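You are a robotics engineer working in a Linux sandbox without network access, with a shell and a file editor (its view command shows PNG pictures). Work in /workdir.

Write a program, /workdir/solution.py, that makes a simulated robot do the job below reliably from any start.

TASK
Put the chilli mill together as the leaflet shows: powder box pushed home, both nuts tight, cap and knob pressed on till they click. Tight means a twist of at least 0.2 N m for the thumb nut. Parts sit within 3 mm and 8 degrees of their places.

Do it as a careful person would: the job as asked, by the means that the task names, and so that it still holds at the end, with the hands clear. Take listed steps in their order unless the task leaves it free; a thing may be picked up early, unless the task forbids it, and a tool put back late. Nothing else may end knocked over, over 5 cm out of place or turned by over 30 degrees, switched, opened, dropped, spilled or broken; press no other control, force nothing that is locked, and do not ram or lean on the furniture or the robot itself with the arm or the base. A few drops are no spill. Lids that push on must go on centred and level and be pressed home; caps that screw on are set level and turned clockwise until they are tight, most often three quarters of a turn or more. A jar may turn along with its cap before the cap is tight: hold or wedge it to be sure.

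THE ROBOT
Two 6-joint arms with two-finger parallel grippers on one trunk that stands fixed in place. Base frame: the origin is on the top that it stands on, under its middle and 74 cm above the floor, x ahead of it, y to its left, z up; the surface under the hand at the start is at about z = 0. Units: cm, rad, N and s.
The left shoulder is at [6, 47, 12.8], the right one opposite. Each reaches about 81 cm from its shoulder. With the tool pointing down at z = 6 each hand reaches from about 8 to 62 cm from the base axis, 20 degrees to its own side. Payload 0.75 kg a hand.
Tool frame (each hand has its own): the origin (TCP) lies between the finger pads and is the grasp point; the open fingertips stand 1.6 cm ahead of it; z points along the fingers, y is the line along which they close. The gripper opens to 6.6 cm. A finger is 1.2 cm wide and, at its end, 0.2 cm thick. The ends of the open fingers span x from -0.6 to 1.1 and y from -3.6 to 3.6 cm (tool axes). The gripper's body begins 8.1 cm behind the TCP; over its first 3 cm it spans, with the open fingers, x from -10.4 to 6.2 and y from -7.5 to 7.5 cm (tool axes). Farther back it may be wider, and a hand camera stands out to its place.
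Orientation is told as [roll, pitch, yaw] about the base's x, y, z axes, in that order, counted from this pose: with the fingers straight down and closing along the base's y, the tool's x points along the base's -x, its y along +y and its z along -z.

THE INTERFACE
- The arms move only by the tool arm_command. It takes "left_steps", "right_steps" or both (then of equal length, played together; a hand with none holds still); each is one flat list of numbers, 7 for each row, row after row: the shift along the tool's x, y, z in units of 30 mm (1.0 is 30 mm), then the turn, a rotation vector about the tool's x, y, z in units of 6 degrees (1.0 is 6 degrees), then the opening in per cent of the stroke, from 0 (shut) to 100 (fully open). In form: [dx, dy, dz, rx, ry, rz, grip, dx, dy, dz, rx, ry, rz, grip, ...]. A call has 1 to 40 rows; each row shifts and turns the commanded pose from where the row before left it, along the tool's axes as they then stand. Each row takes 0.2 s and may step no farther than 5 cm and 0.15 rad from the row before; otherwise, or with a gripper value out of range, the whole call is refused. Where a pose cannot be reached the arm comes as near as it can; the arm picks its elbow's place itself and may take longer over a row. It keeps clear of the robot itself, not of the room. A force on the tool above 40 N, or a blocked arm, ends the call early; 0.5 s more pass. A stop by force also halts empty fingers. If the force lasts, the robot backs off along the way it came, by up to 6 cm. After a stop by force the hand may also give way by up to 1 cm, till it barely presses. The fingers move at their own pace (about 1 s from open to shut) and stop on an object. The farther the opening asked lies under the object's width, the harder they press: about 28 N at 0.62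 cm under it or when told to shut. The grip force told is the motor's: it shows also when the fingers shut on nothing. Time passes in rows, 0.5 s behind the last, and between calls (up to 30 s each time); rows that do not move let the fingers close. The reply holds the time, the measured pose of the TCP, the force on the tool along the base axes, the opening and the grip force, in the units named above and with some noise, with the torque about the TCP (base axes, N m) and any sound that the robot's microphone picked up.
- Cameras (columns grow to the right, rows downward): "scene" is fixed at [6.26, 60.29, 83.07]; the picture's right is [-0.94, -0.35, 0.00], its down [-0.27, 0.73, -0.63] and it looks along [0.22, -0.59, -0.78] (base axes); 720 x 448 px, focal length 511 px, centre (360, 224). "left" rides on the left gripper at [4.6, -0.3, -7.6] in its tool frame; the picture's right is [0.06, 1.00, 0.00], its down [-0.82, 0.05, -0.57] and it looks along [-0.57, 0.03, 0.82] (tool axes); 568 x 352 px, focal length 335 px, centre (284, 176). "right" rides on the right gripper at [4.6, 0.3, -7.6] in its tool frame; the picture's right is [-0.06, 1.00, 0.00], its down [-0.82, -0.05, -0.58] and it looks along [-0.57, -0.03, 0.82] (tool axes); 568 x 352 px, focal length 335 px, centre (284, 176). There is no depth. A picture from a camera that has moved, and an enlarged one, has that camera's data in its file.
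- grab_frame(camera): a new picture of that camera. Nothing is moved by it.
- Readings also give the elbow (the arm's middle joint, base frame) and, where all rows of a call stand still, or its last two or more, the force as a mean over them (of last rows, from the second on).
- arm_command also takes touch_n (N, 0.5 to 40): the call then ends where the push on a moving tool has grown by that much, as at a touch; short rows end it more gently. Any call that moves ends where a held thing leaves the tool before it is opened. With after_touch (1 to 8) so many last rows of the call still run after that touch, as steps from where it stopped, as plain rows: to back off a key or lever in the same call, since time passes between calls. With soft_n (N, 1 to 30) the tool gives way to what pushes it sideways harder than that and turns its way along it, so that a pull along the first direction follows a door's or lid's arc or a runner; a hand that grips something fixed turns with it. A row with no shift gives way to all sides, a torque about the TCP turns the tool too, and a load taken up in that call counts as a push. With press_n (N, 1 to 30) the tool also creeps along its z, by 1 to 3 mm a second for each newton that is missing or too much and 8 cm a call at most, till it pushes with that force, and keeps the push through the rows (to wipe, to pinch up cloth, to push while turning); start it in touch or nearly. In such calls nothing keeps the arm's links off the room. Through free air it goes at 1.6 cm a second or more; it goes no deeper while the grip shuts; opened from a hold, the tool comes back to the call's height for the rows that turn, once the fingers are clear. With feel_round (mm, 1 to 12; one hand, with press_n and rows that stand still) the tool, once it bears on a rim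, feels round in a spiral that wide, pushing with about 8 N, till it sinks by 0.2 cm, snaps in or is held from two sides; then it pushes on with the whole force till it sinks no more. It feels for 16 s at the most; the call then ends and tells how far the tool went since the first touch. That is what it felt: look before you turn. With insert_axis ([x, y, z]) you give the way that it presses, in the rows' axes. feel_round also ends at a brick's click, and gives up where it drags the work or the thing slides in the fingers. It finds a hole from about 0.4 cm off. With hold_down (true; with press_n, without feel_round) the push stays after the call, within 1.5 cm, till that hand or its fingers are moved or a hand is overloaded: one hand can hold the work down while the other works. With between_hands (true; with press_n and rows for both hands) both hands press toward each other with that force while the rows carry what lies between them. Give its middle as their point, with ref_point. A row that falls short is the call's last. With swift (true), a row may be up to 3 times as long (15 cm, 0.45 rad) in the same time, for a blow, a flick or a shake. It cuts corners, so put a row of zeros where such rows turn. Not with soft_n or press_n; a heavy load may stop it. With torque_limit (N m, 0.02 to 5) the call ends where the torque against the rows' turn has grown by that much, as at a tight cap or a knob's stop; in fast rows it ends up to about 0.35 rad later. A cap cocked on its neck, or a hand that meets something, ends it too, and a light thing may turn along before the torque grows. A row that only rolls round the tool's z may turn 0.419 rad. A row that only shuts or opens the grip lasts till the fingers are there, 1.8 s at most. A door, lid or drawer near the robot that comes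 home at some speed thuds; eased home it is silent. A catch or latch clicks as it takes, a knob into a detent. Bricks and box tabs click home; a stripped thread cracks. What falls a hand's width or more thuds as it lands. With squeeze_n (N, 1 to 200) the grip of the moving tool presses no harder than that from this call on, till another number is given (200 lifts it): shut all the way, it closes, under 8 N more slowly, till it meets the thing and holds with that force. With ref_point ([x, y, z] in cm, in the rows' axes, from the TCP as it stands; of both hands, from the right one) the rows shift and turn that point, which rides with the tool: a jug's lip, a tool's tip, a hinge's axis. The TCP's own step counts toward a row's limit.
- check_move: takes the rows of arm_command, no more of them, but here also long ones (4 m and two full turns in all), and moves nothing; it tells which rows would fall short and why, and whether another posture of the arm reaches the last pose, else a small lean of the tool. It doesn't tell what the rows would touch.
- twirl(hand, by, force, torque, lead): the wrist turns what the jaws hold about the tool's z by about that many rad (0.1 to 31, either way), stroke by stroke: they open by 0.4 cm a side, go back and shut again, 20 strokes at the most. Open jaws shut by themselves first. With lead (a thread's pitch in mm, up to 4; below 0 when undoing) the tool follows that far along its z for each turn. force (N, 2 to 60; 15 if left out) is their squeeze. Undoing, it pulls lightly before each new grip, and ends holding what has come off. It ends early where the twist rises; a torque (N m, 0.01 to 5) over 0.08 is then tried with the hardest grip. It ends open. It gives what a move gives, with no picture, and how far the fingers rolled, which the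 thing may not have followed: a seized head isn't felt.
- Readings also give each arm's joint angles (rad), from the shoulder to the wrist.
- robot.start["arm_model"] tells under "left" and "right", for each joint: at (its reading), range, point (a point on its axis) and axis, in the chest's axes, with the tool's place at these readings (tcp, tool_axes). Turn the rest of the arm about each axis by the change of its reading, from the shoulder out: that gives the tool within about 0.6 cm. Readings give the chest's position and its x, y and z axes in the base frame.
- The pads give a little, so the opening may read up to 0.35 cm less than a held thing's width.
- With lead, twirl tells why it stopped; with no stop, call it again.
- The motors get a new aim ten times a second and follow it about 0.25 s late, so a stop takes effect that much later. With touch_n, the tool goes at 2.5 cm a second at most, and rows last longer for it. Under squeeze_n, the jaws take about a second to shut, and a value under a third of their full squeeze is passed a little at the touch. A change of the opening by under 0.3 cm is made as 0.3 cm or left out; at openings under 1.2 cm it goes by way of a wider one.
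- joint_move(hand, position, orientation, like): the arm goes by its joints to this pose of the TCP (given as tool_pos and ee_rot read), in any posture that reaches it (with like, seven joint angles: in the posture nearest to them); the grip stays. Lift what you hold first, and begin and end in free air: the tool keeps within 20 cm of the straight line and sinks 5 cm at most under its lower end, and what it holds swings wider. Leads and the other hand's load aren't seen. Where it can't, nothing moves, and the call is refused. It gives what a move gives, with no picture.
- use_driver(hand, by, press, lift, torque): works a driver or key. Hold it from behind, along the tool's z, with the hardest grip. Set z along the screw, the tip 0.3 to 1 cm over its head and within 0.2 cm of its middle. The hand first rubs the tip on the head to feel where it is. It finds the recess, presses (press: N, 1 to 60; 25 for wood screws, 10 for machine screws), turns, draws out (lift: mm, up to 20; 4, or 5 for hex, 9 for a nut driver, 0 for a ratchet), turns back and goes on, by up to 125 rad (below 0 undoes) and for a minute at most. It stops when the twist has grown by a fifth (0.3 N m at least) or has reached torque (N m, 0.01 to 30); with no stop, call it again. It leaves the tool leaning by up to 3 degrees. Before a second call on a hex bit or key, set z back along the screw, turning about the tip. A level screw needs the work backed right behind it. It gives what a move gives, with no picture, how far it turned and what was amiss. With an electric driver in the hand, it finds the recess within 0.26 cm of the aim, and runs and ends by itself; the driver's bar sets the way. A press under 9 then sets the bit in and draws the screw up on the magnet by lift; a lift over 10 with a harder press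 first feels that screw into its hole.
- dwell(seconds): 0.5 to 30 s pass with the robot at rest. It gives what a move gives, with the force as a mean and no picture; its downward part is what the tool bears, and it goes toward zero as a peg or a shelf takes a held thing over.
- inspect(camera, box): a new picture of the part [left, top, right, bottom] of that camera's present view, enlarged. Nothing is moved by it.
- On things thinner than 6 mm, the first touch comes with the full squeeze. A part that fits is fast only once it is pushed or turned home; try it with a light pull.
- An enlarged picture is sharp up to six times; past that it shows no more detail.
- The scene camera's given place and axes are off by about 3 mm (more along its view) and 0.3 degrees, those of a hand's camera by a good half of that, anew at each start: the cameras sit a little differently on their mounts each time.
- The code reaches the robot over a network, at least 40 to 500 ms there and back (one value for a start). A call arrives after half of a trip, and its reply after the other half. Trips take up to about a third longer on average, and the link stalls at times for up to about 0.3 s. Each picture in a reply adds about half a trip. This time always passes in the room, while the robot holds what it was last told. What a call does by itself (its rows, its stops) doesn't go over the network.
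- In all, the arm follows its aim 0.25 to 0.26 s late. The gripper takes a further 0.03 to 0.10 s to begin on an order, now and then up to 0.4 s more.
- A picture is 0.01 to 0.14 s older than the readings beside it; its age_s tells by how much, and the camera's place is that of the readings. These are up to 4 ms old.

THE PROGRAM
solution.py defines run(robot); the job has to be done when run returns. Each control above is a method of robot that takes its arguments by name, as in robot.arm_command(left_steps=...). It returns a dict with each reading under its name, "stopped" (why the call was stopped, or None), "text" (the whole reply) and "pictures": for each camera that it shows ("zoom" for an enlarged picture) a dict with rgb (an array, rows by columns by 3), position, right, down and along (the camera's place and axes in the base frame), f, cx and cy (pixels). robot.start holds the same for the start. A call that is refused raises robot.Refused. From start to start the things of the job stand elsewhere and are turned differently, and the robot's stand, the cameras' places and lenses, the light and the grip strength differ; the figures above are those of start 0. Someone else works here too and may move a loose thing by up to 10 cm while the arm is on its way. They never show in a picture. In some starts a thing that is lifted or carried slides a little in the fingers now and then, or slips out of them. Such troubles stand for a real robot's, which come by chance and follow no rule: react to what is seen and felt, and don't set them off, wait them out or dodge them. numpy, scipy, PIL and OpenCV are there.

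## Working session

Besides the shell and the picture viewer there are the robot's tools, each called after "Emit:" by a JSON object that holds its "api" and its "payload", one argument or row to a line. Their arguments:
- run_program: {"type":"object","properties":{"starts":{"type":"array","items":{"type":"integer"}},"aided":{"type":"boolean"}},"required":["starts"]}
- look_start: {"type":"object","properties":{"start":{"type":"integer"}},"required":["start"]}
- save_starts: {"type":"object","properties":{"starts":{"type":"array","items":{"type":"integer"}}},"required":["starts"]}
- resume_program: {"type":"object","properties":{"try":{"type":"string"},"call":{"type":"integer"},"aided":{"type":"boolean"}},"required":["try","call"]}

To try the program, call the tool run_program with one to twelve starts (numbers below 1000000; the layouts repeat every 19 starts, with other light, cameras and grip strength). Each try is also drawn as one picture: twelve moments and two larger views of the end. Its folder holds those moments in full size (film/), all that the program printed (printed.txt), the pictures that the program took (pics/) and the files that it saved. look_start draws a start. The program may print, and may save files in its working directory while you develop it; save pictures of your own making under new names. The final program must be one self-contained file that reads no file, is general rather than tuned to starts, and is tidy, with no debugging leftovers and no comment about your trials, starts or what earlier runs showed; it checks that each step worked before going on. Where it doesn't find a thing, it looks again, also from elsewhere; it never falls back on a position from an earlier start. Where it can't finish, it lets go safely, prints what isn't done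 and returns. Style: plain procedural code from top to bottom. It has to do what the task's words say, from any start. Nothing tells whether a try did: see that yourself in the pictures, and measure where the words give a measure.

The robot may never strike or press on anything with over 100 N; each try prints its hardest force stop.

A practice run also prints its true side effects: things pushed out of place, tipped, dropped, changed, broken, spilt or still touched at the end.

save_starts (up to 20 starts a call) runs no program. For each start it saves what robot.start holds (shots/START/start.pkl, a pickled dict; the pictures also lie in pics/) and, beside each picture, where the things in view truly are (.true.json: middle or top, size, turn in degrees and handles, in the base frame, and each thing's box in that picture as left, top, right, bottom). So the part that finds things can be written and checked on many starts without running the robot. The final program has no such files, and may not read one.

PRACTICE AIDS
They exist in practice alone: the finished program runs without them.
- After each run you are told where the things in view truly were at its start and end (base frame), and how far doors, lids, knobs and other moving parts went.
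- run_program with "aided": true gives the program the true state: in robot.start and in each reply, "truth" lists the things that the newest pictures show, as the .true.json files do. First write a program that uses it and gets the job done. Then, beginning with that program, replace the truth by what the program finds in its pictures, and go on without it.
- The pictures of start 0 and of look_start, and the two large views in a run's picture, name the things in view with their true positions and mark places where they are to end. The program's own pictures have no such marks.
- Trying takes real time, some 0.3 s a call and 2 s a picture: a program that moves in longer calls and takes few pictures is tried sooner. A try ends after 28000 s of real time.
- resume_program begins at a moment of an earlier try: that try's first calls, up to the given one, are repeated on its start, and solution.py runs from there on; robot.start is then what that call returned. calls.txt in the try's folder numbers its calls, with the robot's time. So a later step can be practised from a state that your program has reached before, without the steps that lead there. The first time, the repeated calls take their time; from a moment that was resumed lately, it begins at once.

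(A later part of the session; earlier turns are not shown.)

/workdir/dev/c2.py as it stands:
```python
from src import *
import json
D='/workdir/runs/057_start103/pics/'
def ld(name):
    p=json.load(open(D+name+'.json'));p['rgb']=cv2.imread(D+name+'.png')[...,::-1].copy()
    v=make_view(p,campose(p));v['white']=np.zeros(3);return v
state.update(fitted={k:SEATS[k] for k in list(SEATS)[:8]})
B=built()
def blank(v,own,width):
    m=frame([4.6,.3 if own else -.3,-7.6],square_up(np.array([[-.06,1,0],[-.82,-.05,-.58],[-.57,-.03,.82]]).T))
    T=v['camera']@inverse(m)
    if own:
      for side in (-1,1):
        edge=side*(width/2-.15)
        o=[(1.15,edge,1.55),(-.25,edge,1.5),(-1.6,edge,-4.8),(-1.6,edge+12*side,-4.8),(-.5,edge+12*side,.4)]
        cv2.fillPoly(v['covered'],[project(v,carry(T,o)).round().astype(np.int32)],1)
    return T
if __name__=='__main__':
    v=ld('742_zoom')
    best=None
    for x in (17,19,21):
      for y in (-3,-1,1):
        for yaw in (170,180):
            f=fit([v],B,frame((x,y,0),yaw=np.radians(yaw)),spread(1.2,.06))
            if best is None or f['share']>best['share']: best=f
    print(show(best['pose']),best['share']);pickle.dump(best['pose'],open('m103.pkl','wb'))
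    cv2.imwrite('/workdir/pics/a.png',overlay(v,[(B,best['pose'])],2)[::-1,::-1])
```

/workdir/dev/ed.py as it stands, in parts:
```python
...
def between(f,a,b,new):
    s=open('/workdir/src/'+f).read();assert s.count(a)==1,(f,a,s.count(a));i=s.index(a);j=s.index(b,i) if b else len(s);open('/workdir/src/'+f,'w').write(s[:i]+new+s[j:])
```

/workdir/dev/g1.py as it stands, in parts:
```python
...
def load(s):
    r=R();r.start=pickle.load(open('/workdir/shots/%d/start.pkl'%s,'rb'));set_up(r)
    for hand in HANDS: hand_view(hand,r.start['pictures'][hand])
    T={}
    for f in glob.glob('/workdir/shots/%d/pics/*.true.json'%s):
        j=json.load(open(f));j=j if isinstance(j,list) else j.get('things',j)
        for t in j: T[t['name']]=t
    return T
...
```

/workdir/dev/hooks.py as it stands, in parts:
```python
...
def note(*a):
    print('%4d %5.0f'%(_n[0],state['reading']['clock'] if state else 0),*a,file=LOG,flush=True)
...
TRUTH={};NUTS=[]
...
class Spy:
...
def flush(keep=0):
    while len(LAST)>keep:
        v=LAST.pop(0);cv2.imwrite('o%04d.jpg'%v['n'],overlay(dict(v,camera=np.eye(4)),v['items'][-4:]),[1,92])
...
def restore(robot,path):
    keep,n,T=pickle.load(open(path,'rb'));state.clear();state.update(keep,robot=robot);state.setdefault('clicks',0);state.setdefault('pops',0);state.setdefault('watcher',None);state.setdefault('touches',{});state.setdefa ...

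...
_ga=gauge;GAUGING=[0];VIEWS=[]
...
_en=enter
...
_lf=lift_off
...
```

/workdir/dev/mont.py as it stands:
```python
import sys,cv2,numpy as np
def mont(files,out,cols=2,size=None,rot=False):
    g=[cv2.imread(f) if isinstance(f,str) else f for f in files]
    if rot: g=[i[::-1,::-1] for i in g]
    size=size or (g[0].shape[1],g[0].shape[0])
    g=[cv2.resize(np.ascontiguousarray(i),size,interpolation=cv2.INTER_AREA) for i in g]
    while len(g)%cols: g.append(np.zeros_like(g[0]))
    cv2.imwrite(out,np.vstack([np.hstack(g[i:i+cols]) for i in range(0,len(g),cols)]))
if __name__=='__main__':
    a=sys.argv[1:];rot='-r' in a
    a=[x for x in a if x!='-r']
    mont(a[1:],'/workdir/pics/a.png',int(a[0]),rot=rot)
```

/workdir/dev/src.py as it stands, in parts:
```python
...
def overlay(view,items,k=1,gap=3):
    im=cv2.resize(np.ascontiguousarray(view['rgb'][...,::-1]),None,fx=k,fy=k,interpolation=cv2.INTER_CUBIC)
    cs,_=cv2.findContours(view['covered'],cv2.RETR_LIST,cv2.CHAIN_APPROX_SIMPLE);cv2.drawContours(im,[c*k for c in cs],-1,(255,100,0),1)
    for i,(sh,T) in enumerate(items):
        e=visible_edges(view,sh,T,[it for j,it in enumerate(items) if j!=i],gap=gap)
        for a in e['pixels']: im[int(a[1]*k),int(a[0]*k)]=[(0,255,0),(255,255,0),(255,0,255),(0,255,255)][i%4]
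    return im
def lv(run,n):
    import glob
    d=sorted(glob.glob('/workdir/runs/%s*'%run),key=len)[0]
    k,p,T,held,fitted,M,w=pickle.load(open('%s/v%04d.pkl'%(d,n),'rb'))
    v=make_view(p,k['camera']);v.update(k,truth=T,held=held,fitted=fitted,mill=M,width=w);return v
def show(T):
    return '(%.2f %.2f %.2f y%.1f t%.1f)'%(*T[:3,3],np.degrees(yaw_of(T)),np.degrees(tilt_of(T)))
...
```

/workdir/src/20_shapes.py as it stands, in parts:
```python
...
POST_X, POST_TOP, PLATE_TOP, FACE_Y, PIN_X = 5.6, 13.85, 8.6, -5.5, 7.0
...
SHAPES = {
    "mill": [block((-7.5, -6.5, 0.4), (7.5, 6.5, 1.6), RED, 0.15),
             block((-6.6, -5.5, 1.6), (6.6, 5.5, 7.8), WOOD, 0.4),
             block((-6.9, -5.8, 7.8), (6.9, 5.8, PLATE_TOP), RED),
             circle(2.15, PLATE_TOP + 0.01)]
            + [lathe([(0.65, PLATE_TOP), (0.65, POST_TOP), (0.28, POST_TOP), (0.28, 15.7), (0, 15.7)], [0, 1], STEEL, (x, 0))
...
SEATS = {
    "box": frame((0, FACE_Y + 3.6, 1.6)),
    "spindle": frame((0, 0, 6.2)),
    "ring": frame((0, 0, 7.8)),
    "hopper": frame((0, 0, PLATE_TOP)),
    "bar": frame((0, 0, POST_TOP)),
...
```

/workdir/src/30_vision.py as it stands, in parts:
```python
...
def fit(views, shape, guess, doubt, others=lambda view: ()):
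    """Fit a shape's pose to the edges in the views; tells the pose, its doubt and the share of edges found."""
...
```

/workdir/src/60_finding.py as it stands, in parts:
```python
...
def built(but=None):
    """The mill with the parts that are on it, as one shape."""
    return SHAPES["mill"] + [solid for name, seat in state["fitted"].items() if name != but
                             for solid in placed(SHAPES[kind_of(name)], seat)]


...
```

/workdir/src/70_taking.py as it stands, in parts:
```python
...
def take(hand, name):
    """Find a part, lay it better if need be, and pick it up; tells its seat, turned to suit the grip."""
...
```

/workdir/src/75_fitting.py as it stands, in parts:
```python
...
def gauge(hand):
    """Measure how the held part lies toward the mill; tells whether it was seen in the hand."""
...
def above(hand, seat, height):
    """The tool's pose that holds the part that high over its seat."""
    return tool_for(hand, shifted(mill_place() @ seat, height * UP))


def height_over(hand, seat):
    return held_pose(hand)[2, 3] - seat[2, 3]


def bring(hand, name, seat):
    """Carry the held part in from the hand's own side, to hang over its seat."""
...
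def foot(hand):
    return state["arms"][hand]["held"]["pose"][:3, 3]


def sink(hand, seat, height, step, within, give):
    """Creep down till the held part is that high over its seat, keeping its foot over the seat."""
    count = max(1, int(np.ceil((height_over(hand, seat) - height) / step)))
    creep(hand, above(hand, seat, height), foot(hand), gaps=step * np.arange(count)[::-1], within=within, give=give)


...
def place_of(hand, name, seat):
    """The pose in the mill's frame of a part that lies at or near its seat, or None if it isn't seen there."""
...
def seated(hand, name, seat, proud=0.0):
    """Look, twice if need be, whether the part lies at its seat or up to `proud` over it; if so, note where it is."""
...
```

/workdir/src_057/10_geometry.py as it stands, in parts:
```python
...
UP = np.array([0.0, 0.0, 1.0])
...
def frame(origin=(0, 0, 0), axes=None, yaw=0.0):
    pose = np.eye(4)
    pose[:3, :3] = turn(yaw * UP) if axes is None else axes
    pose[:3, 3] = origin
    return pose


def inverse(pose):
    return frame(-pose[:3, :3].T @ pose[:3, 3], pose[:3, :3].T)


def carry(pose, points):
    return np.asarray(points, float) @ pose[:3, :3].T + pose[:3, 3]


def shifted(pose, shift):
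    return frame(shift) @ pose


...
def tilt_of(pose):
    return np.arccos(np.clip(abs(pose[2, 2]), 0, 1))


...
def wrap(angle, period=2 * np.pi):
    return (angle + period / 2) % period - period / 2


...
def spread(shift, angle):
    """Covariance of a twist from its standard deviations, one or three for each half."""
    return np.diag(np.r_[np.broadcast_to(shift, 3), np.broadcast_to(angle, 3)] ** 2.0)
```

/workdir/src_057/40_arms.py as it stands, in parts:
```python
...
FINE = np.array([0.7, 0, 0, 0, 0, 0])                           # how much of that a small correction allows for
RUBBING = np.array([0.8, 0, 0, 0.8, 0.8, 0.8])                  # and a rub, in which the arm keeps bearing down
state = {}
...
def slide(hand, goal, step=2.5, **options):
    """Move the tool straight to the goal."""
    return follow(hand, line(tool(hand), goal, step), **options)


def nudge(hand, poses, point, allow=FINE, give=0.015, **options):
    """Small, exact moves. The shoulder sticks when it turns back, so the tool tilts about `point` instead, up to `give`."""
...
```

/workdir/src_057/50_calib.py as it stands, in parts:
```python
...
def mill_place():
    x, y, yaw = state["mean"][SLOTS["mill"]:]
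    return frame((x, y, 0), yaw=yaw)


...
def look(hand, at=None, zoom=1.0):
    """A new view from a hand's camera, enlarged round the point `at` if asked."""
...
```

View /workdir/pics/a.png

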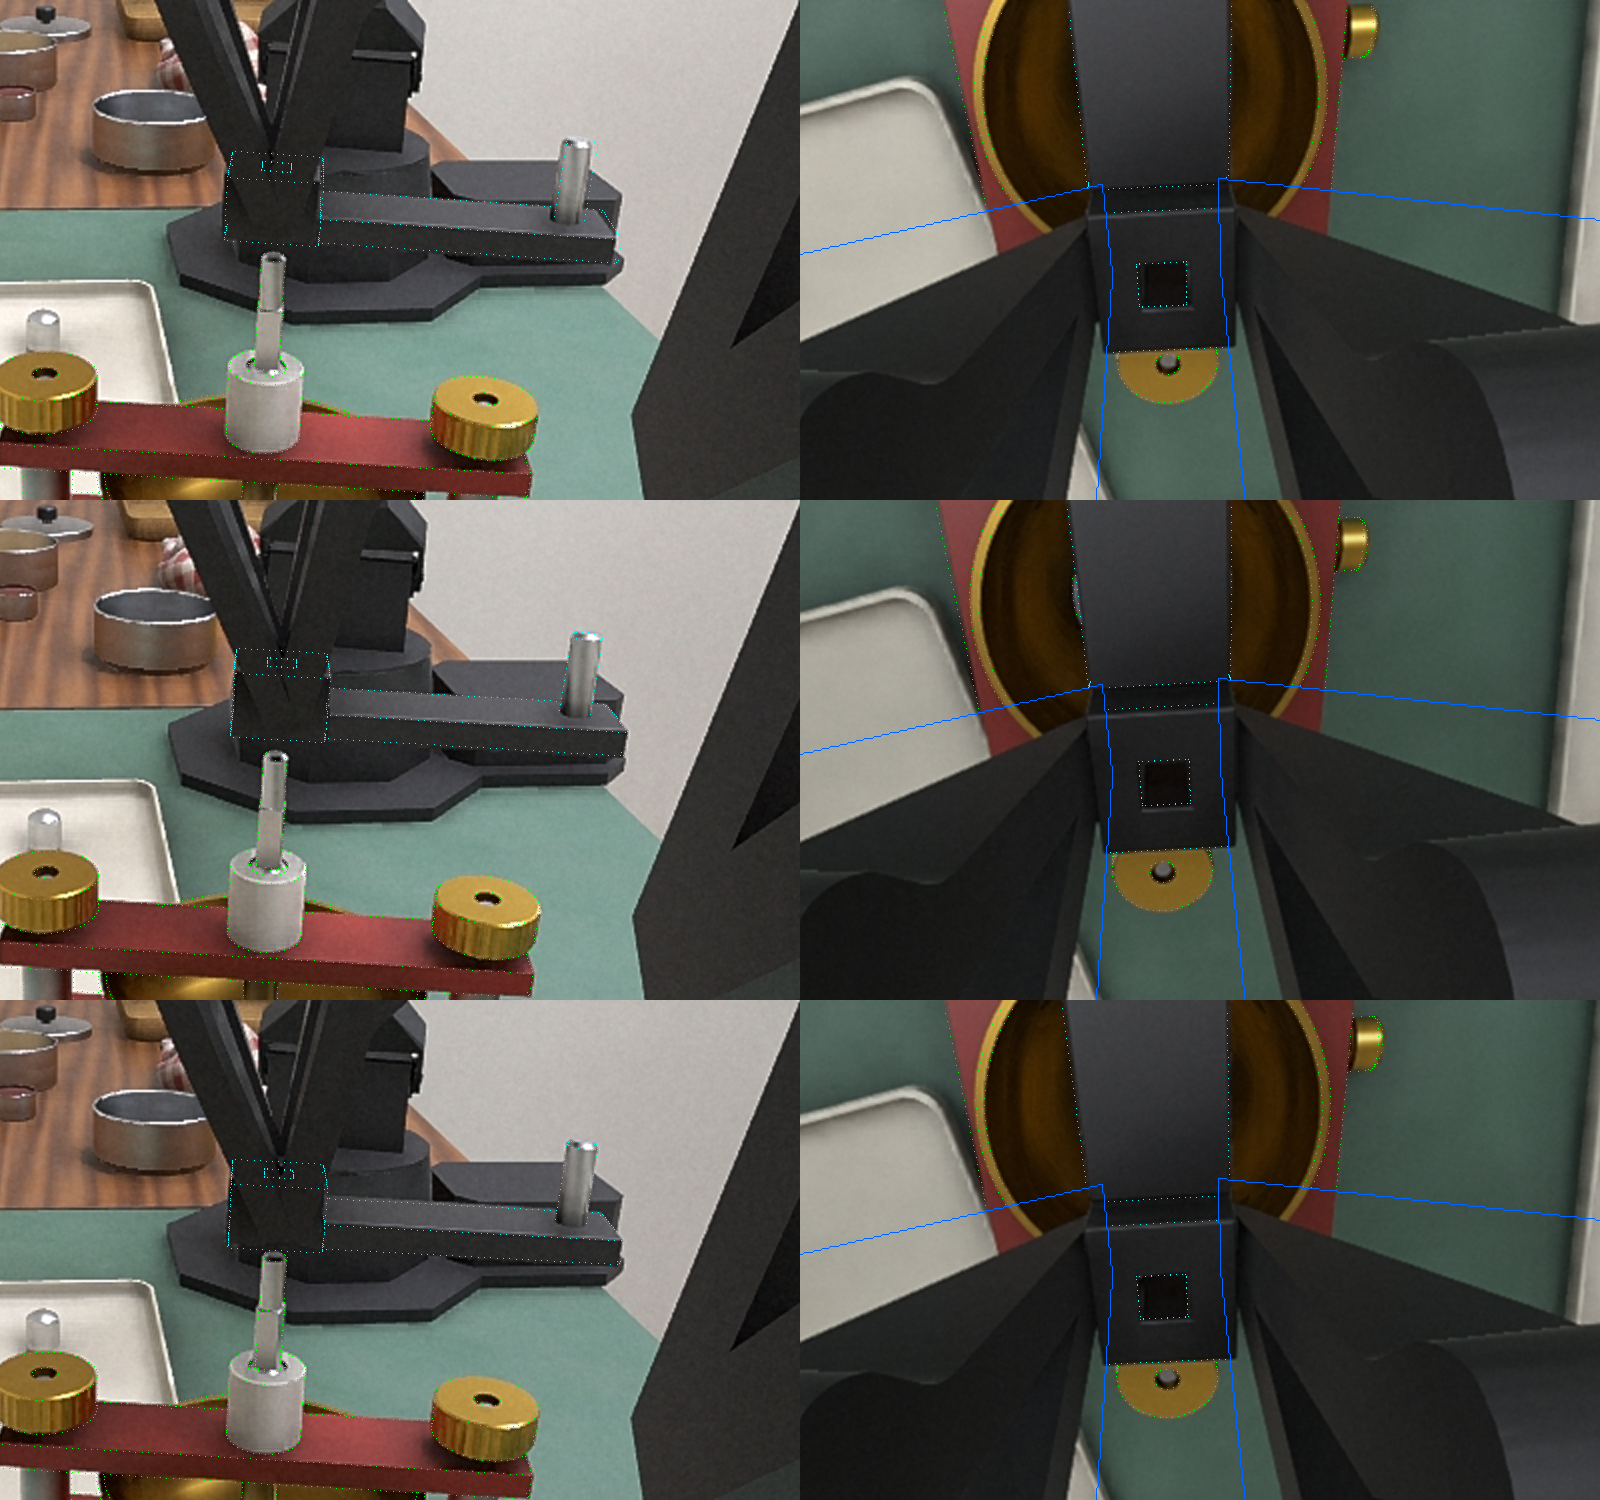

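```bash
cd /workdir/runs/057_start103/pics; python3 /workdir/dev/mont.py 3 -r 1273_zoom.png 1275_zoom.png 1277_zoom.png 1274_right.png 1276_right.png 1278_right.png; cd /workdir; for s in 38 40 42 44 45; do echo $s; tail -12 runs/056_start$s/log.txt | grep -E "meas|==" | cut -c1-200; done
```

```text
38
 799  1195   meas crank (-0.08 0.05 16.68 y90.9 t2.6) -> 0.53/68 (-0.00 0.05 16.67 y91.5 t3.2) REL [-0.11  3.5 ] y92 t3 z[16.1, 19.3] l0.68/367 r0.56/203
 801  1195   meas knob (-0.19 7.18 16.98 y0.0 t0.0) -> 0.62/38 (-0.22 7.19 17.16 y-0.0 t0.2) REL [-0.22  7.11] y75 t3 z[16.8, 20.5] l0.73/395 r0.57/207
 801  1195   meas knob (-0.19 7.18 16.98 y0.0 t0.0) -> 0.71/45 (-0.17 6.99 17.18 y0.0 t5.0) REL [-0.22  7.11] y75 t3 z[16.8, 20.5] l0.73/395 r0.57/207
 801  1195 == knob REL [-0.22  7.11] y75 t3 z[16.8, 20.5]
40
 799  1208   meas crank (-0.03 0.14 16.62 y90.7 t3.2) -> 0.70/81 (-0.04 0.12 16.62 y90.7 t3.3) REL [-0.24  3.6 ] y92 t4 z[16.0, 19.3] l0.52/275 r0.70/256
 801  1208   meas knob (-0.08 7.26 16.92 y0.0 t0.0) -> 0.60/34 (-0.16 7.35 16.92 y0.0 t0.4) REL [-0.38  7.21] y92 t4 z[16.7, 20.5] l0.54/285 r0.71/260
 801  1208   meas knob (-0.08 7.26 16.92 y0.0 t0.0) -> 0.61/37 (-0.12 7.08 16.96 y-0.0 t7.8) REL [-0.38  7.21] y92 t4 z[16.7, 20.5] l0.54/285 r0.71/260
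 801  1208 == knob REL [-0.38  7.21] y92 t4 z[16.7, 20.5]
42
 822  1066   meas crank (-0.03 0.12 16.62 y89.6 t2.5) -> 0.68/83 (-0.03 0.12 16.61 y89.2 t2.9) REL [-0.    3.64] y89 t4 z[16.0, 19.3] l0.70/369 r0.63/231
 824  1066   meas knob (0.02 7.24 16.99 y0.0 t0.0) -> 0.41/24 (0.04 7.12 17.01 y0.0 t0.3) REL [-0.01  7.28] y-102 t4 z[16.7, 20.5] l0.71/377 r0.71/261
 824  1066   meas knob (0.02 7.24 16.99 y0.0 t0.0) -> 0.56/35 (0.15 7.03 17.20 y-0.0 t4.1) REL [-0.01  7.28] y-102 t4 z[16.7, 20.5] l0.71/377 r0.71/261
 824  1066 == knob REL [-0.01  7.28] y-102 t4 z[16.7, 20.5]
44
 829  1094   meas crank (-0.02 0.00 16.68 y90.2 t2.8) -> 0.70/86 (-0.01 -0.00 16.67 y91.0 t3.8) REL [-0.07  3.6 ] y91 t4 z[16.1, 19.3] l0.73/389 r0.67/220
 831  1094   meas knob (-0.12 7.16 16.90 y0.0 t0.0) -> 0.60/36 (-0.08 7.11 17.03 y-0.0 t0.8) REL [-0.15  7.21] y75 t4 z[16.8, 20.5] l0.73/392 r0.69/221
 831  1094   meas knob (-0.12 7.16 16.90 y0.0 t0.0) -> 0.67/42 (-0.06 7.04 17.09 y0.0 t3.5) REL [-0.15  7.21] y75 t4 z[16.8, 20.5] l0.73/392 r0.69/221
 831  1094 == knob REL [-0.15  7.21] y75 t4 z[16.8, 20.5]
45
 795  1035   meas crank (-0.06 0.11 16.62 y90.7 t3.6) -> 0.59/74 (-0.03 0.08 16.58 y91.3 t3.9) REL [-0.03  3.69] y92 t3 z[16.1, 19.3] l0.61/321 r0.63/233
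 797  1035   meas knob (-0.19 7.25 16.79 y0.0 t0.0) -> 0.43/25 (-0.16 7.26 16.95 y-0.0 t0.5) REL [-0.14  7.26] y90 t3 z[16.8, 20.4] l0.64/342 r0.65/240
 797  1035   meas knob (-0.19 7.25 16.79 y0.0 t0.0) -> 0.61/38 (-0.12 7.05 16.98 y0.0 t7.5) REL [-0.14  7.26] y90 t3 z[16.8, 20.4] l0.64/342 r0.65/240
 799  1035   meas knob (-0.19 7.25 16.79 y0.0 t0.0) -> 0.44/26 (-0.20 7.27 16.94 y0.0 t0.2) REL [-0.14  7.26] y90 t3 z[16.8, 20.4] l0.62/333 r0.66/241
 799  1035   meas knob (-0.19 7.25 16.79 y0.0 t0.0) -> 0.62/38 (-0.12 7.05 16.98 y-0.0 t7.5) REL [-0.14  7.26] y90 t3 z[16.8, 20.4] l0.62/333 r0.66/241
 799  1035 == knob REL [-0.14  7.26] y90 t3 z[16.8, 20.4]
```

View /workdir/pics/a.png

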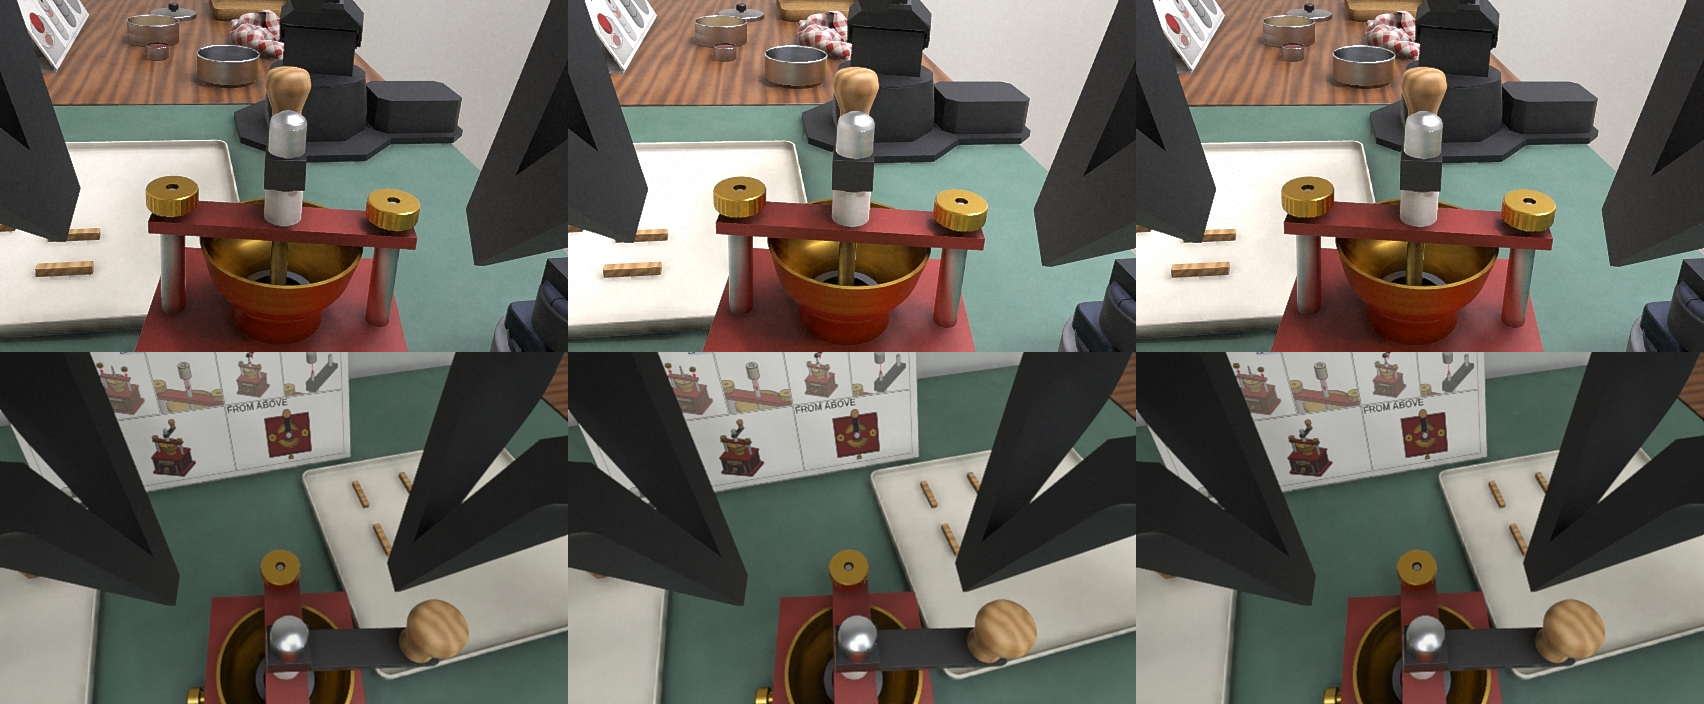

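```bash
cd /workdir/dev; cat > c4.py <<'E'
from c2 import *
import re,os
def check(vs,fitted,tag,crank0):
    state['fitted']={k:v for k,v in fitted.items()}
    cr=fit(vs,SHAPES['crank'],crank0,spread(.08,(.035,.035,.12)),lambda v:[(built('crank'),np.eye(4))])['pose']
    state['fitted']['crank']=cr
    seat=cr@frame((PIN_X,0,.7));out=[]
    for d in (spread(.2,.025),spread((.25,.25,.6),(.13,.13,.1))):
        f=fit(vs,SHAPES['knob'],seat,d,lambda v:[(built('knob'),np.eye(4))]);R=inverse(seat)@f['pose']
        out.append('%.2f foot%s mid%s t%.1f'%(f['share'],R[:3,3],carry(R,(0,0,1.75))-(0,0,1.75),np.degrees(tilt_of(R))))
    print(tag,show(cr),*out,sep=' | ');return seat,f
for d in sorted(glob.glob('/workdir/runs/05[3-6]_*')):
    if not os.path.exists(d+'/log.txt'): continue
    ns=[int(l.split()[0]) for l in open(d+'/log.txt') if 'meas knob' in l]
    for n in sorted(set(ns)):
        if not os.path.exists(d+'/v%04d.pkl'%n): continue
        vs=[lv(os.path.basename(d),k) for k in (n-1,n)]
        state['fitted']=dict(vs[0]['fitted']);F=dict(state['fitted'])
        for v in vs:
            f=fit([v],built(),v['mill'],spread(.3,.02));v['camera']=inverse(f['pose'])@v['camera']
        check(vs,F,d[-11:]+' %d'%n,F['crank'])
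F={k:SEATS[k] for k in SEATS};state['fitted']=dict(F);B=built();M=pickle.load(open('m103.pkl','rb'))
for n in (1275,1277):
    v=ld('%d_zoom'%n);w=ld('%d_right'%(n+1));blank(w,True,6.6)
    v['camera']=inverse(fit([v],B,M,spread(.3,.02))['pose'])@v['camera']
    w['camera']=inverse(fit([w],B,frame((18.5,-1,0),yaw=np.radians(170)),spread(1.,.05))['pose'])@w['camera']
    seat,f=check([v,w],F,'103 %d'%n,SEATS['crank'])
mont([overlay(x,[(built('knob'),np.eye(4)),(SHAPES['knob'],f['pose'])],3)[::-1,::-1][a:a+500,b:b+800] for x,a,b in((v,100,500),(w,550,700))],'/workdir/pics/a.png',2)
E
python3 c4.py
```

```text
056_start38 779 | (-0.06 0.07 16.70 y91.3 t1.6) | 0.61 foot[-0.02 -0.02  0.  ] mid[-0.01 -0.03  0.  ] t0.6 | 0.56 foot[-0.04 -0.07  0.21] mid[-0.02 -0.06  0.21] t0.6
056_start38 801 | (0.03 0.05 16.67 y91.7 t3.1) | 0.74 foot[-0.05  0.02  0.16] mid[-0.03  0.02  0.16] t0.8 | 0.66 foot[-0.1   0.    0.18] mid[-0.03  0.03  0.18] t2.4
056_start40 783 | (-0.03 0.15 16.61 y90.6 t1.8) | 0.54 foot[ 0.06 -0.    0.07] mid[0.06 0.   0.07] t0.3 | 0.53 foot[-0.05 -0.02  0.08] mid[0.03 0.01 0.08] t2.8
056_start40 801 | (-0.05 0.12 16.60 y90.7 t3.3) | 0.61 foot[-0.07  0.04  0.14] mid[-0.06  0.06  0.14] t0.7 | 0.64 foot[-0.12 -0.01  0.13] mid[-0.01  0.06  0.13] t4.1
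056_start42 806 | (-0.04 0.14 16.62 y89.7 t1.5) | 0.52 foot[ 0.11 -0.06 -0.  ] mid[ 0.12 -0.07 -0.  ] t0.5 | 0.58 foot[ 0.    0.01 -0.01] mid[ 0.08 -0.07 -0.01] t3.7
056_start42 824 | (-0.04 0.12 16.59 y89.1 t3.0) | 0.53 foot[-0.05 -0.02  0.1 ] mid[-0.03 -0.03  0.1 ] t0.5 | 0.54 foot[-0.06 -0.01  0.1 ] mid[ 0.   -0.03  0.1 ] t2.1
056_start44 813 | (-0.03 -0.00 16.67 y90.4 t3.4) | 0.66 foot[-0.01 -0.02  0.26] mid[-0.01  0.    0.26] t0.8 | 0.67 foot[ 0.01 -0.05  0.29] mid[-0.01  0.    0.29] t1.9
056_start44 831 | (-0.01 0.00 16.66 y91.0 t3.9) | 0.69 foot[-0.02 -0.04  0.22] mid[-0.03 -0.03  0.22] t0.5 | 0.66 foot[-0.01 -0.07  0.22] mid[-0.03 -0.04  0.22] t1.1
056_start45 775 | (-0.06 0.12 16.62 y90.8 t2.8) | 0.57 foot[ 0.03 -0.06  0.16] mid[ 0.03 -0.07  0.16] t0.4 | 0.56 foot[-0.01 -0.06  0.32] mid[ 0.03 -0.02  0.32] t1.6
056_start45 797 | (-0.03 0.08 16.56 y91.4 t3.9) | 0.61 foot[-0.09 -0.07  0.23] mid[-0.08 -0.04  0.23] t0.9 | 0.64 foot[-0.12 -0.09  0.25] mid[-0.04 -0.04  0.25] t3.1
056_start45 799 | (-0.04 0.06 16.56 y91.4 t4.5) | 0.58 foot[-0.07 -0.03  0.28] mid[-0.07 -0.01  0.28] t0.6 | 0.63 foot[-0.1  -0.1   0.31] mid[-0.04 -0.02  0.31] t3.2
103 1275 | (-0.03 0.04 16.63 y89.9 t2.1) | 0.61 foot[-0.06 -0.02 -0.03] mid[-0.04 -0.03 -0.03] t0.7 | 0.58 foot[-0.06 -0.02 -0.08] mid[ 0.02  0.03 -0.08] t2.7
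103 1277 | (-0.03 0.14 16.59 y90.1 t2.0) | 0.68 foot[-0.16 -0.04 -0.01] mid[-0.14 -0.05 -0.01] t0.6 | 0.61 foot[-0.17 -0.02 -0.02] mid[-0.13 -0.05 -0.02] t1.4
```

View /workdir/pics/a.png

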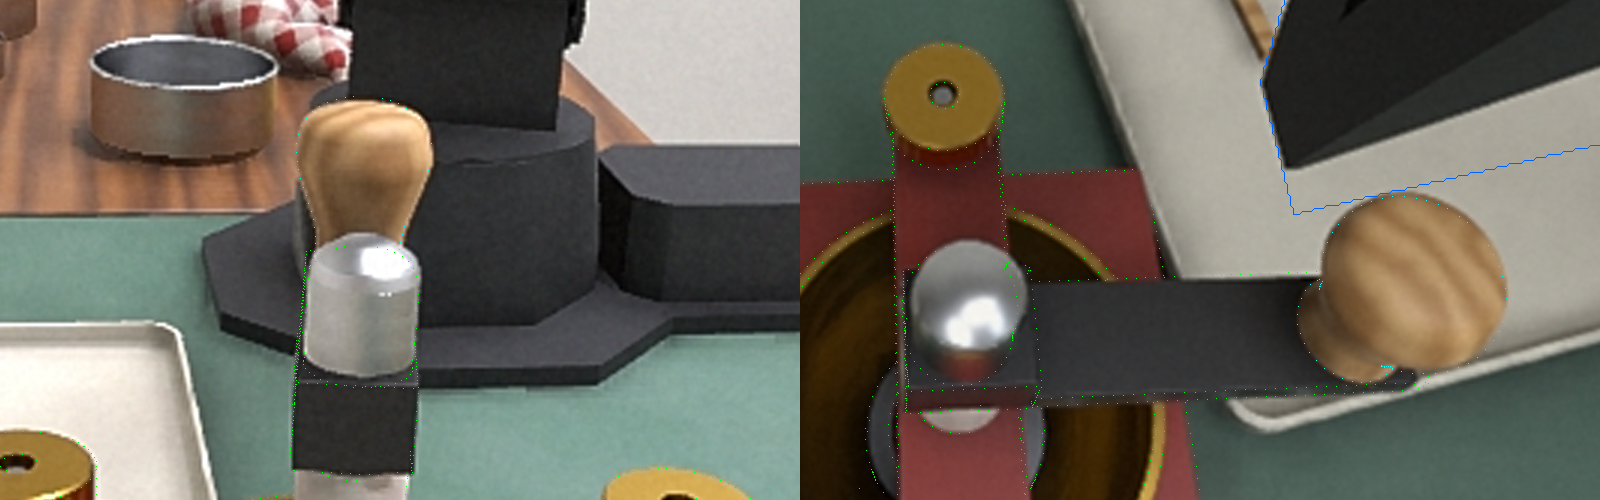

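```bash
cd /workdir/dev; cat > /tmp/e1.py <<'E'
import sys;sys.path.insert(0,'/workdir/dev')
from ed import *
between('75_fitting','def seated(','\0','') if False else None
E
cat ed.py; cat ../build.sh; cat d1.py | head -60; grep SAVED ../runs/056_start38/log.txt ../runs/056_start44/log.txt; tail -3 ../runs/056_start38/calls.txt; head -3 ../runs/056_start38/calls.txt
```

```text
def sub(f,a,b):
    s=open('/workdir/src/'+f).read();assert s.count(a)==1,(f,a,s.count(a));open('/workdir/src/'+f,'w').write(s.replace(a,b))
def between(f,a,b,new):
    s=open('/workdir/src/'+f).read();assert s.count(a)==1,(f,a,s.count(a));i=s.index(a);j=s.index(b,i) if b else len(s);open('/workdir/src/'+f,'w').write(s[:i]+new+s[j:])
#!/bin/bash
# usage: build.sh [dev files...]   (no arguments: the clean program)
cd /workdir
cat src/*.py > solution.py
if [ $# -gt 0 ]; then cat dev/hooks.py >> solution.py; for f in "$@"; do cat dev/$f >> solution.py; done; fi
python3 -m py_compile solution.py && wc -l solution.py
PLAN={(33.5,11.62):[('first nut',1,1.3,1),('spacer',1,1.1,0)],
      (34.55,7.73):[('cap',1,1.2,0),('spacer',0,1.0,0),('bar',0,.4,0),('knob',1,1.0,0)],
      (35.14,5.17):[('crank',0,1.1,1),('bar',1,.3,0)],
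      (33.98,10.17):[('crank',0,1.6,0),('cap',0,1.1,0),('crank',1,.7,0)],
      (34.82,6.77):[('ring',0,1.3,0),('spindle',0,.3,0)],
      (33.26,12.3):[('spindle',1,.5,0)]}
def drop(h,axis,angle,z):
    """tilt the hand about its x (0) or y (1) and open it"""
    now=tool(h);tray=state['things'][h+' tray'][:3,3]
    at=now[:3,3]+.3*(tray-now[:3,3]);up=frame((*at[:2],z+5),now[:3,:3])
    slide(h,shifted(now,(z+5-now[2,3])*UP));slide(h,up)
    ways=[up@frame(axes=turn(s*angle*np.eye(3)[axis])) for s in (1,-1)]
    def bad(P):
        q=state['arms'][h]['joints']
        for X in line(up,P): q=solve(h,X,q)
        R=state['arms'][h]['range'];return np.maximum(R[:,0]+.1-q,q-R[:,1]+.1).clip(0).sum()*10+max(0,.3-q[4])+max(0,stretch(h,P)-57)+max(0,25-stretch(h,P))+max(0,-P[2,2]*0+P[2,2]*.1)+(np.linalg.norm(carry(P,(0,0,-12))[:2]-mill_place()[:2,3])<20)*3
    P=min(ways,key=bad);slide(h,P,1.8);slide(h,shifted(P,-5*UP));set_fingers(h,STROKE);state['arms'][h]['held']=None
    slide(h,P);slide(h,up)
EXCL=[];_sp2=spot
def spot(v,k,allowed=clear_of_mill,*a,**kw):
    if kw.get('fallen') and k=='nut': return _sp2(v,k,lambda s:allowed(s)&(np.linalg.norm(s[:,:2]-EXCL[0],axis=1)>2.5),*a,**kw)
    return _sp2(v,k,allowed,*a,**kw)
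def flip(h,name):
    global moves_for
    kind=kind_of(name);view,P=search_for(h,kind);pts=neighbours(h,name,view,P)
    r=roll_of(kind,P)
    if abs(abs(r)-np.pi/2)>.1: return note('NO FLIP',r)
    keep=moves_for;pin,w,_=TUMBLES[kind][r];side=np.sign(r)
    def rev(k,pose):
        if abs(abs(roll_of(k,pose))-np.pi/2)>.1: return keep(k,pose)
        return [(pin[0]@frame(axes=turn([-r,0,0]))@hand_pose((0,0,0),-np.pi/2*(side if l>0 else -side),l)@PAD@frame((0,0,-1.)),w,r+side*1.42,0) for l in(.8,-.58)]
    moves_for=rev
    try: note('FLIPPED',lay_better(h,name,view,P,pts,[]))
    finally: moves_for=keep
def run(robot):
    robot=Spy(robot);set_up(robot)
    plan=PLAN[min(PLAN,key=lambda k:np.hypot(*(np.array(k)-robot.start['left_tool_pos'][:2])))]
    survey();place_mill()
    for name,axis,angle,over in plan:
        h=PARTS[kind_of(name)]['hand']
        try:
            if name=='spindle': watch_mill('right',(0,0,11))
            else: make_room(other(h))
            take(h,name)
            if 'nut' in name: look(h);EXCL[:]=[min(NUTS,key=lambda t:t['centre'][2])['centre'][:2]]
            drop(h,axis,angle,12 if name=='spindle' else 11 if angle>1.4 or name=='hopper' else 9)
            state['upset'].add(kind_of(name));save('dropped_'+kind_of(name))
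            if over: flip(h,name)
            if name=='spindle':
                fit_loose(h,name);note('== FITTED',rel(name));save('spindle')
                if len(plan)==1:
                    for st_ in STEPS:
                        if st_[0] in('bar','spacer','crank'): do_step(*st_)
            else: take(h,name);look(h);note('== TAKEN',name,truth(name));put_back(h)
        except Exception: note(traceback.format_exc())
    flush()
../runs/056_start38/log.txt: 102   163 SAVED box
../runs/056_start38/log.txt: 145   219 SAVED spindle
../runs/056_start38/log.txt: 186   278 SAVED ring
../runs/056_start38/log.txt: 228   338 SAVED hopper
../runs/056_start38/log.txt: 287   418 SAVED bar
../runs/056_start38/log.txt: 419   612 SAVED first_nut
../runs/056_start38/log.txt: 536   824 SAVED second_nut
../runs/056_start38/log.txt: 580   881 SAVED spacer
../runs/056_start38/log.txt: 673  1021 SAVED crank
../runs/056_start38/log.txt: 737  1102 SAVED cap
../runs/056_start38/log.txt: 801  1195 SAVED knob
../runs/056_start44/log.txt: 133   192 SAVED box
../runs/056_start44/log.txt: 196   270 SAVED spindle
../runs/056_start44/log.txt: 239   319 SAVED ring
../runs/056_start44/log.txt: 284   371 SAVED hopper
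../runs/056_start44/log.txt: 344   446 SAVED bar
../runs/056_start44/log.txt: 467   641 SAVED first_nut
../runs/056_start44/log.txt: 579   796 SAVED second_nut
../runs/056_start44/log.txt: 631   851 SAVED spacer
../runs/056_start44/log.txt: 694   927 SAVED crank
../runs/056_start44/log.txt: 755   996 SAVED cap
../runs/056_start44/log.txt: 831  1094 SAVED knob
801 1198.1 s grab_frame
802 1203.1 s arm_command
803 1206.2 s arm_command
1 2.1 s arm_command
2 2.4 s grab_frame
3 5.3 s arm_command
```

```bash
cd /workdir/dev; cat > /tmp/e1.py <<'E'
import sys;sys.path.insert(0,'/workdir/dev')
from ed import *
between('75_fitting.py','def seated(','','''def seated(hand, name, seat, proud=0.0):
    """Look, twice if need be, whether the part lies at its seat or up to `proud` over it; if so, note where it is.

    The knob's seat leans with the crank, and is known less well than the others."""
    seat, slack = (state["fitted"]["crank"] @ frame((PIN_X, 0, 0.7)), 1.5) if name == "knob" else (seat, 1.0)
    seat = shifted(seat, proud / 2 * UP)
    for _ in range(2):
        pose = place_of(hand, name, seat)
        if pose is not None:
            miss = inverse(seat) @ pose
            aside, height = np.linalg.norm(miss[:2, 3]), abs(miss[2, 3]) - proud / 2
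            if aside < 0.27 * slack and height < 0.35 * slack and tilt_of(miss) < 0.1 * slack:
                state["fitted"][name] = pose
                return True
    return False


''')
E
python3 /tmp/e1.py; cat > x1.py <<'E'
def square():
    look('left',carry(mill_place(),(0,0,17.6)),5.0)
    return wrap(TRUTH['burr spindle']['yaw']-TRUTH['chilli mill']['yaw'],90)
def run(robot):
  try:
    robot=Spy(robot);restore(robot,'/workdir/runs/056_start38/state_spacer.pkl');h='right'
    seat=take(h,'crank');bring(h,'crank',seat);gauge(h);sink(h,seat,3.7,.5,.3,.015);gauge(h)
    def trial(err,dx,dy,sweep=0):
        a=square();S=shifted(seat,(dx,dy,0))@frame(yaw=np.radians(a+err))
        slide(h,above(h,S,4.0),1.5);sink(h,S,3.7,.5,.3,.015);GAUGING[0]=1;_ga(h)
        ok=_en(h,S,3.0,.25,0)
        sink(h,S,1.75,.35,.3,.04);nudge(h,[above(h,S,1.6-d) for d in(.1,.4)],foot(h),give=.03,rest=1);h1=height_over(h,S)
        if h1>1.38: nudge(h,[above(h,S,h1-.25)],foot(h),FINE,.06,rest=1)
        h2=height_over(h,S);b=square();e=wrap(TRUTH['black crank']['yaw']-TRUTH['burr spindle']['yaw'],90);more=''
        if sweep and h2>1.38:
            nudge(h,[above(h,S@frame(yaw=np.radians(s)),h2-.1) for s in np.linspace(0,sweep,12)],foot(h),RUBBING,.06,rest=1)
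            more='swept %d: h %.2f square %d rel %d'%(sweep,height_over(h,S),square(),wrap(TRUTH['black crank']['yaw']-TRUTH['burr spindle']['yaw'],90))
        note('TRIAL err %d d %.2f %.2f: pin %s h %.2f %.2f square %d->%d rel %d'%(err,dx,dy,ok,h1,h2,a,b,e),more)
        _lf(h,seat[2,3]+4.0)
    for t in ((0,0,0),(5,0,0),(8,0,0),(12,0,0),(25,0,0,-15),(-25,0,0,15),(30,0,0,-45),(0,0,.12),(0,0,-.12),(0,.12,0),(0,-.12,0),(-8,0,0),(-40,0,0,60)): trial(*t)
  except Exception: note(traceback.format_exc())
  flush()
E
cd ..; ./build.sh x1.py
```

```text
2358 solution.py
```

Emit:
{"api": "resume_program", "payload": {
  "try": "056_start38",
  "call": 580,
  "aided": true
}}

```text
start 38: the program ran to its end; ended at 1316 s after 319 calls; force stops 0; side effects: ml crank is still touched; picture: runs/058_start38/film.png
truly, at the start (base frame, cm): chilli mill middle [30.4, 2.6, 7.9], turned 81.0 degrees; powder box middle [30.0, 23.4, 2.4], turned -91.0 degrees; burr spindle middle [44.1, 20.7, 7.5], turned -91.0 degrees; ring burr middle [29.3, 35.4, 1.5], turned -91.0 degrees; brass hopper middle [41.7, 33.8, 2.8], turned -91.0 degrees; red bridge bar middle [45.1, -20.5, 1.6], turned -89.0 degrees; white spacer middle [29.3, -28.8, 1.4], turned -89.0 degrees; black crank middle [39.5, -37.9, 2.1], turned 162.0 degrees; thumb nut middle [29.0, -15.8, 1.1], turned -89.0 degrees; thumb nut middle [29.1, -22.3, 1.1], turned -89.0 degrees; domed cap middle [29.4, -34.8, 1.4], turned -89.0 degrees; wooden crank knob middle [38.9, -33.6, 2.2], turned -89.0 degrees; crank tray middle [36.7, -25.6, 0.7], turned -89.0 degrees; burr tray middle [36.2, 30.8, 1.2], turned -91.0 degrees; leaflet middle [62.7, 1.4, 13.3], turned -90.0 degrees
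truly, at the end (base frame, cm): chilli mill middle [18.9, -1.3, 7.9], turned 175.0 degrees; powder box middle [18.9, 0.8, 3.5], turned 175.0 degrees; burr spindle middle [18.9, -1.3, 12.8], turned -61.0 degrees; ring burr middle [18.8, -1.3, 8.8], turned 107.0 degrees; brass hopper middle [18.8, -1.3, 10.9], turned 133.0 degrees; red bridge bar middle [18.9, -1.3, 14.1], turned 175.0 degrees; white spacer middle [18.9, -1.3, 15.5], turned -88.0 degrees; black crank middle [22.5, -1.0, 21.7], turned 6.0 degrees; thumb nut middle [13.3, -0.9, 15.2], turned -148.0 degrees; thumb nut middle [24.5, -1.8, 15.2], turned -146.0 degrees; domed cap middle [29.4, -34.8, 1.4], turned -89.0 degrees; wooden crank knob middle [38.9, -33.6, 2.2], turned -89.0 degrees; burr tray middle [36.2, 30.8, 1.2], turned -91.0 degrees; crank tray middle [36.7, -25.6, 0.7], turned -89.0 degrees; leaflet middle [62.7, 1.4, 13.3], turned -90.0 degrees
```

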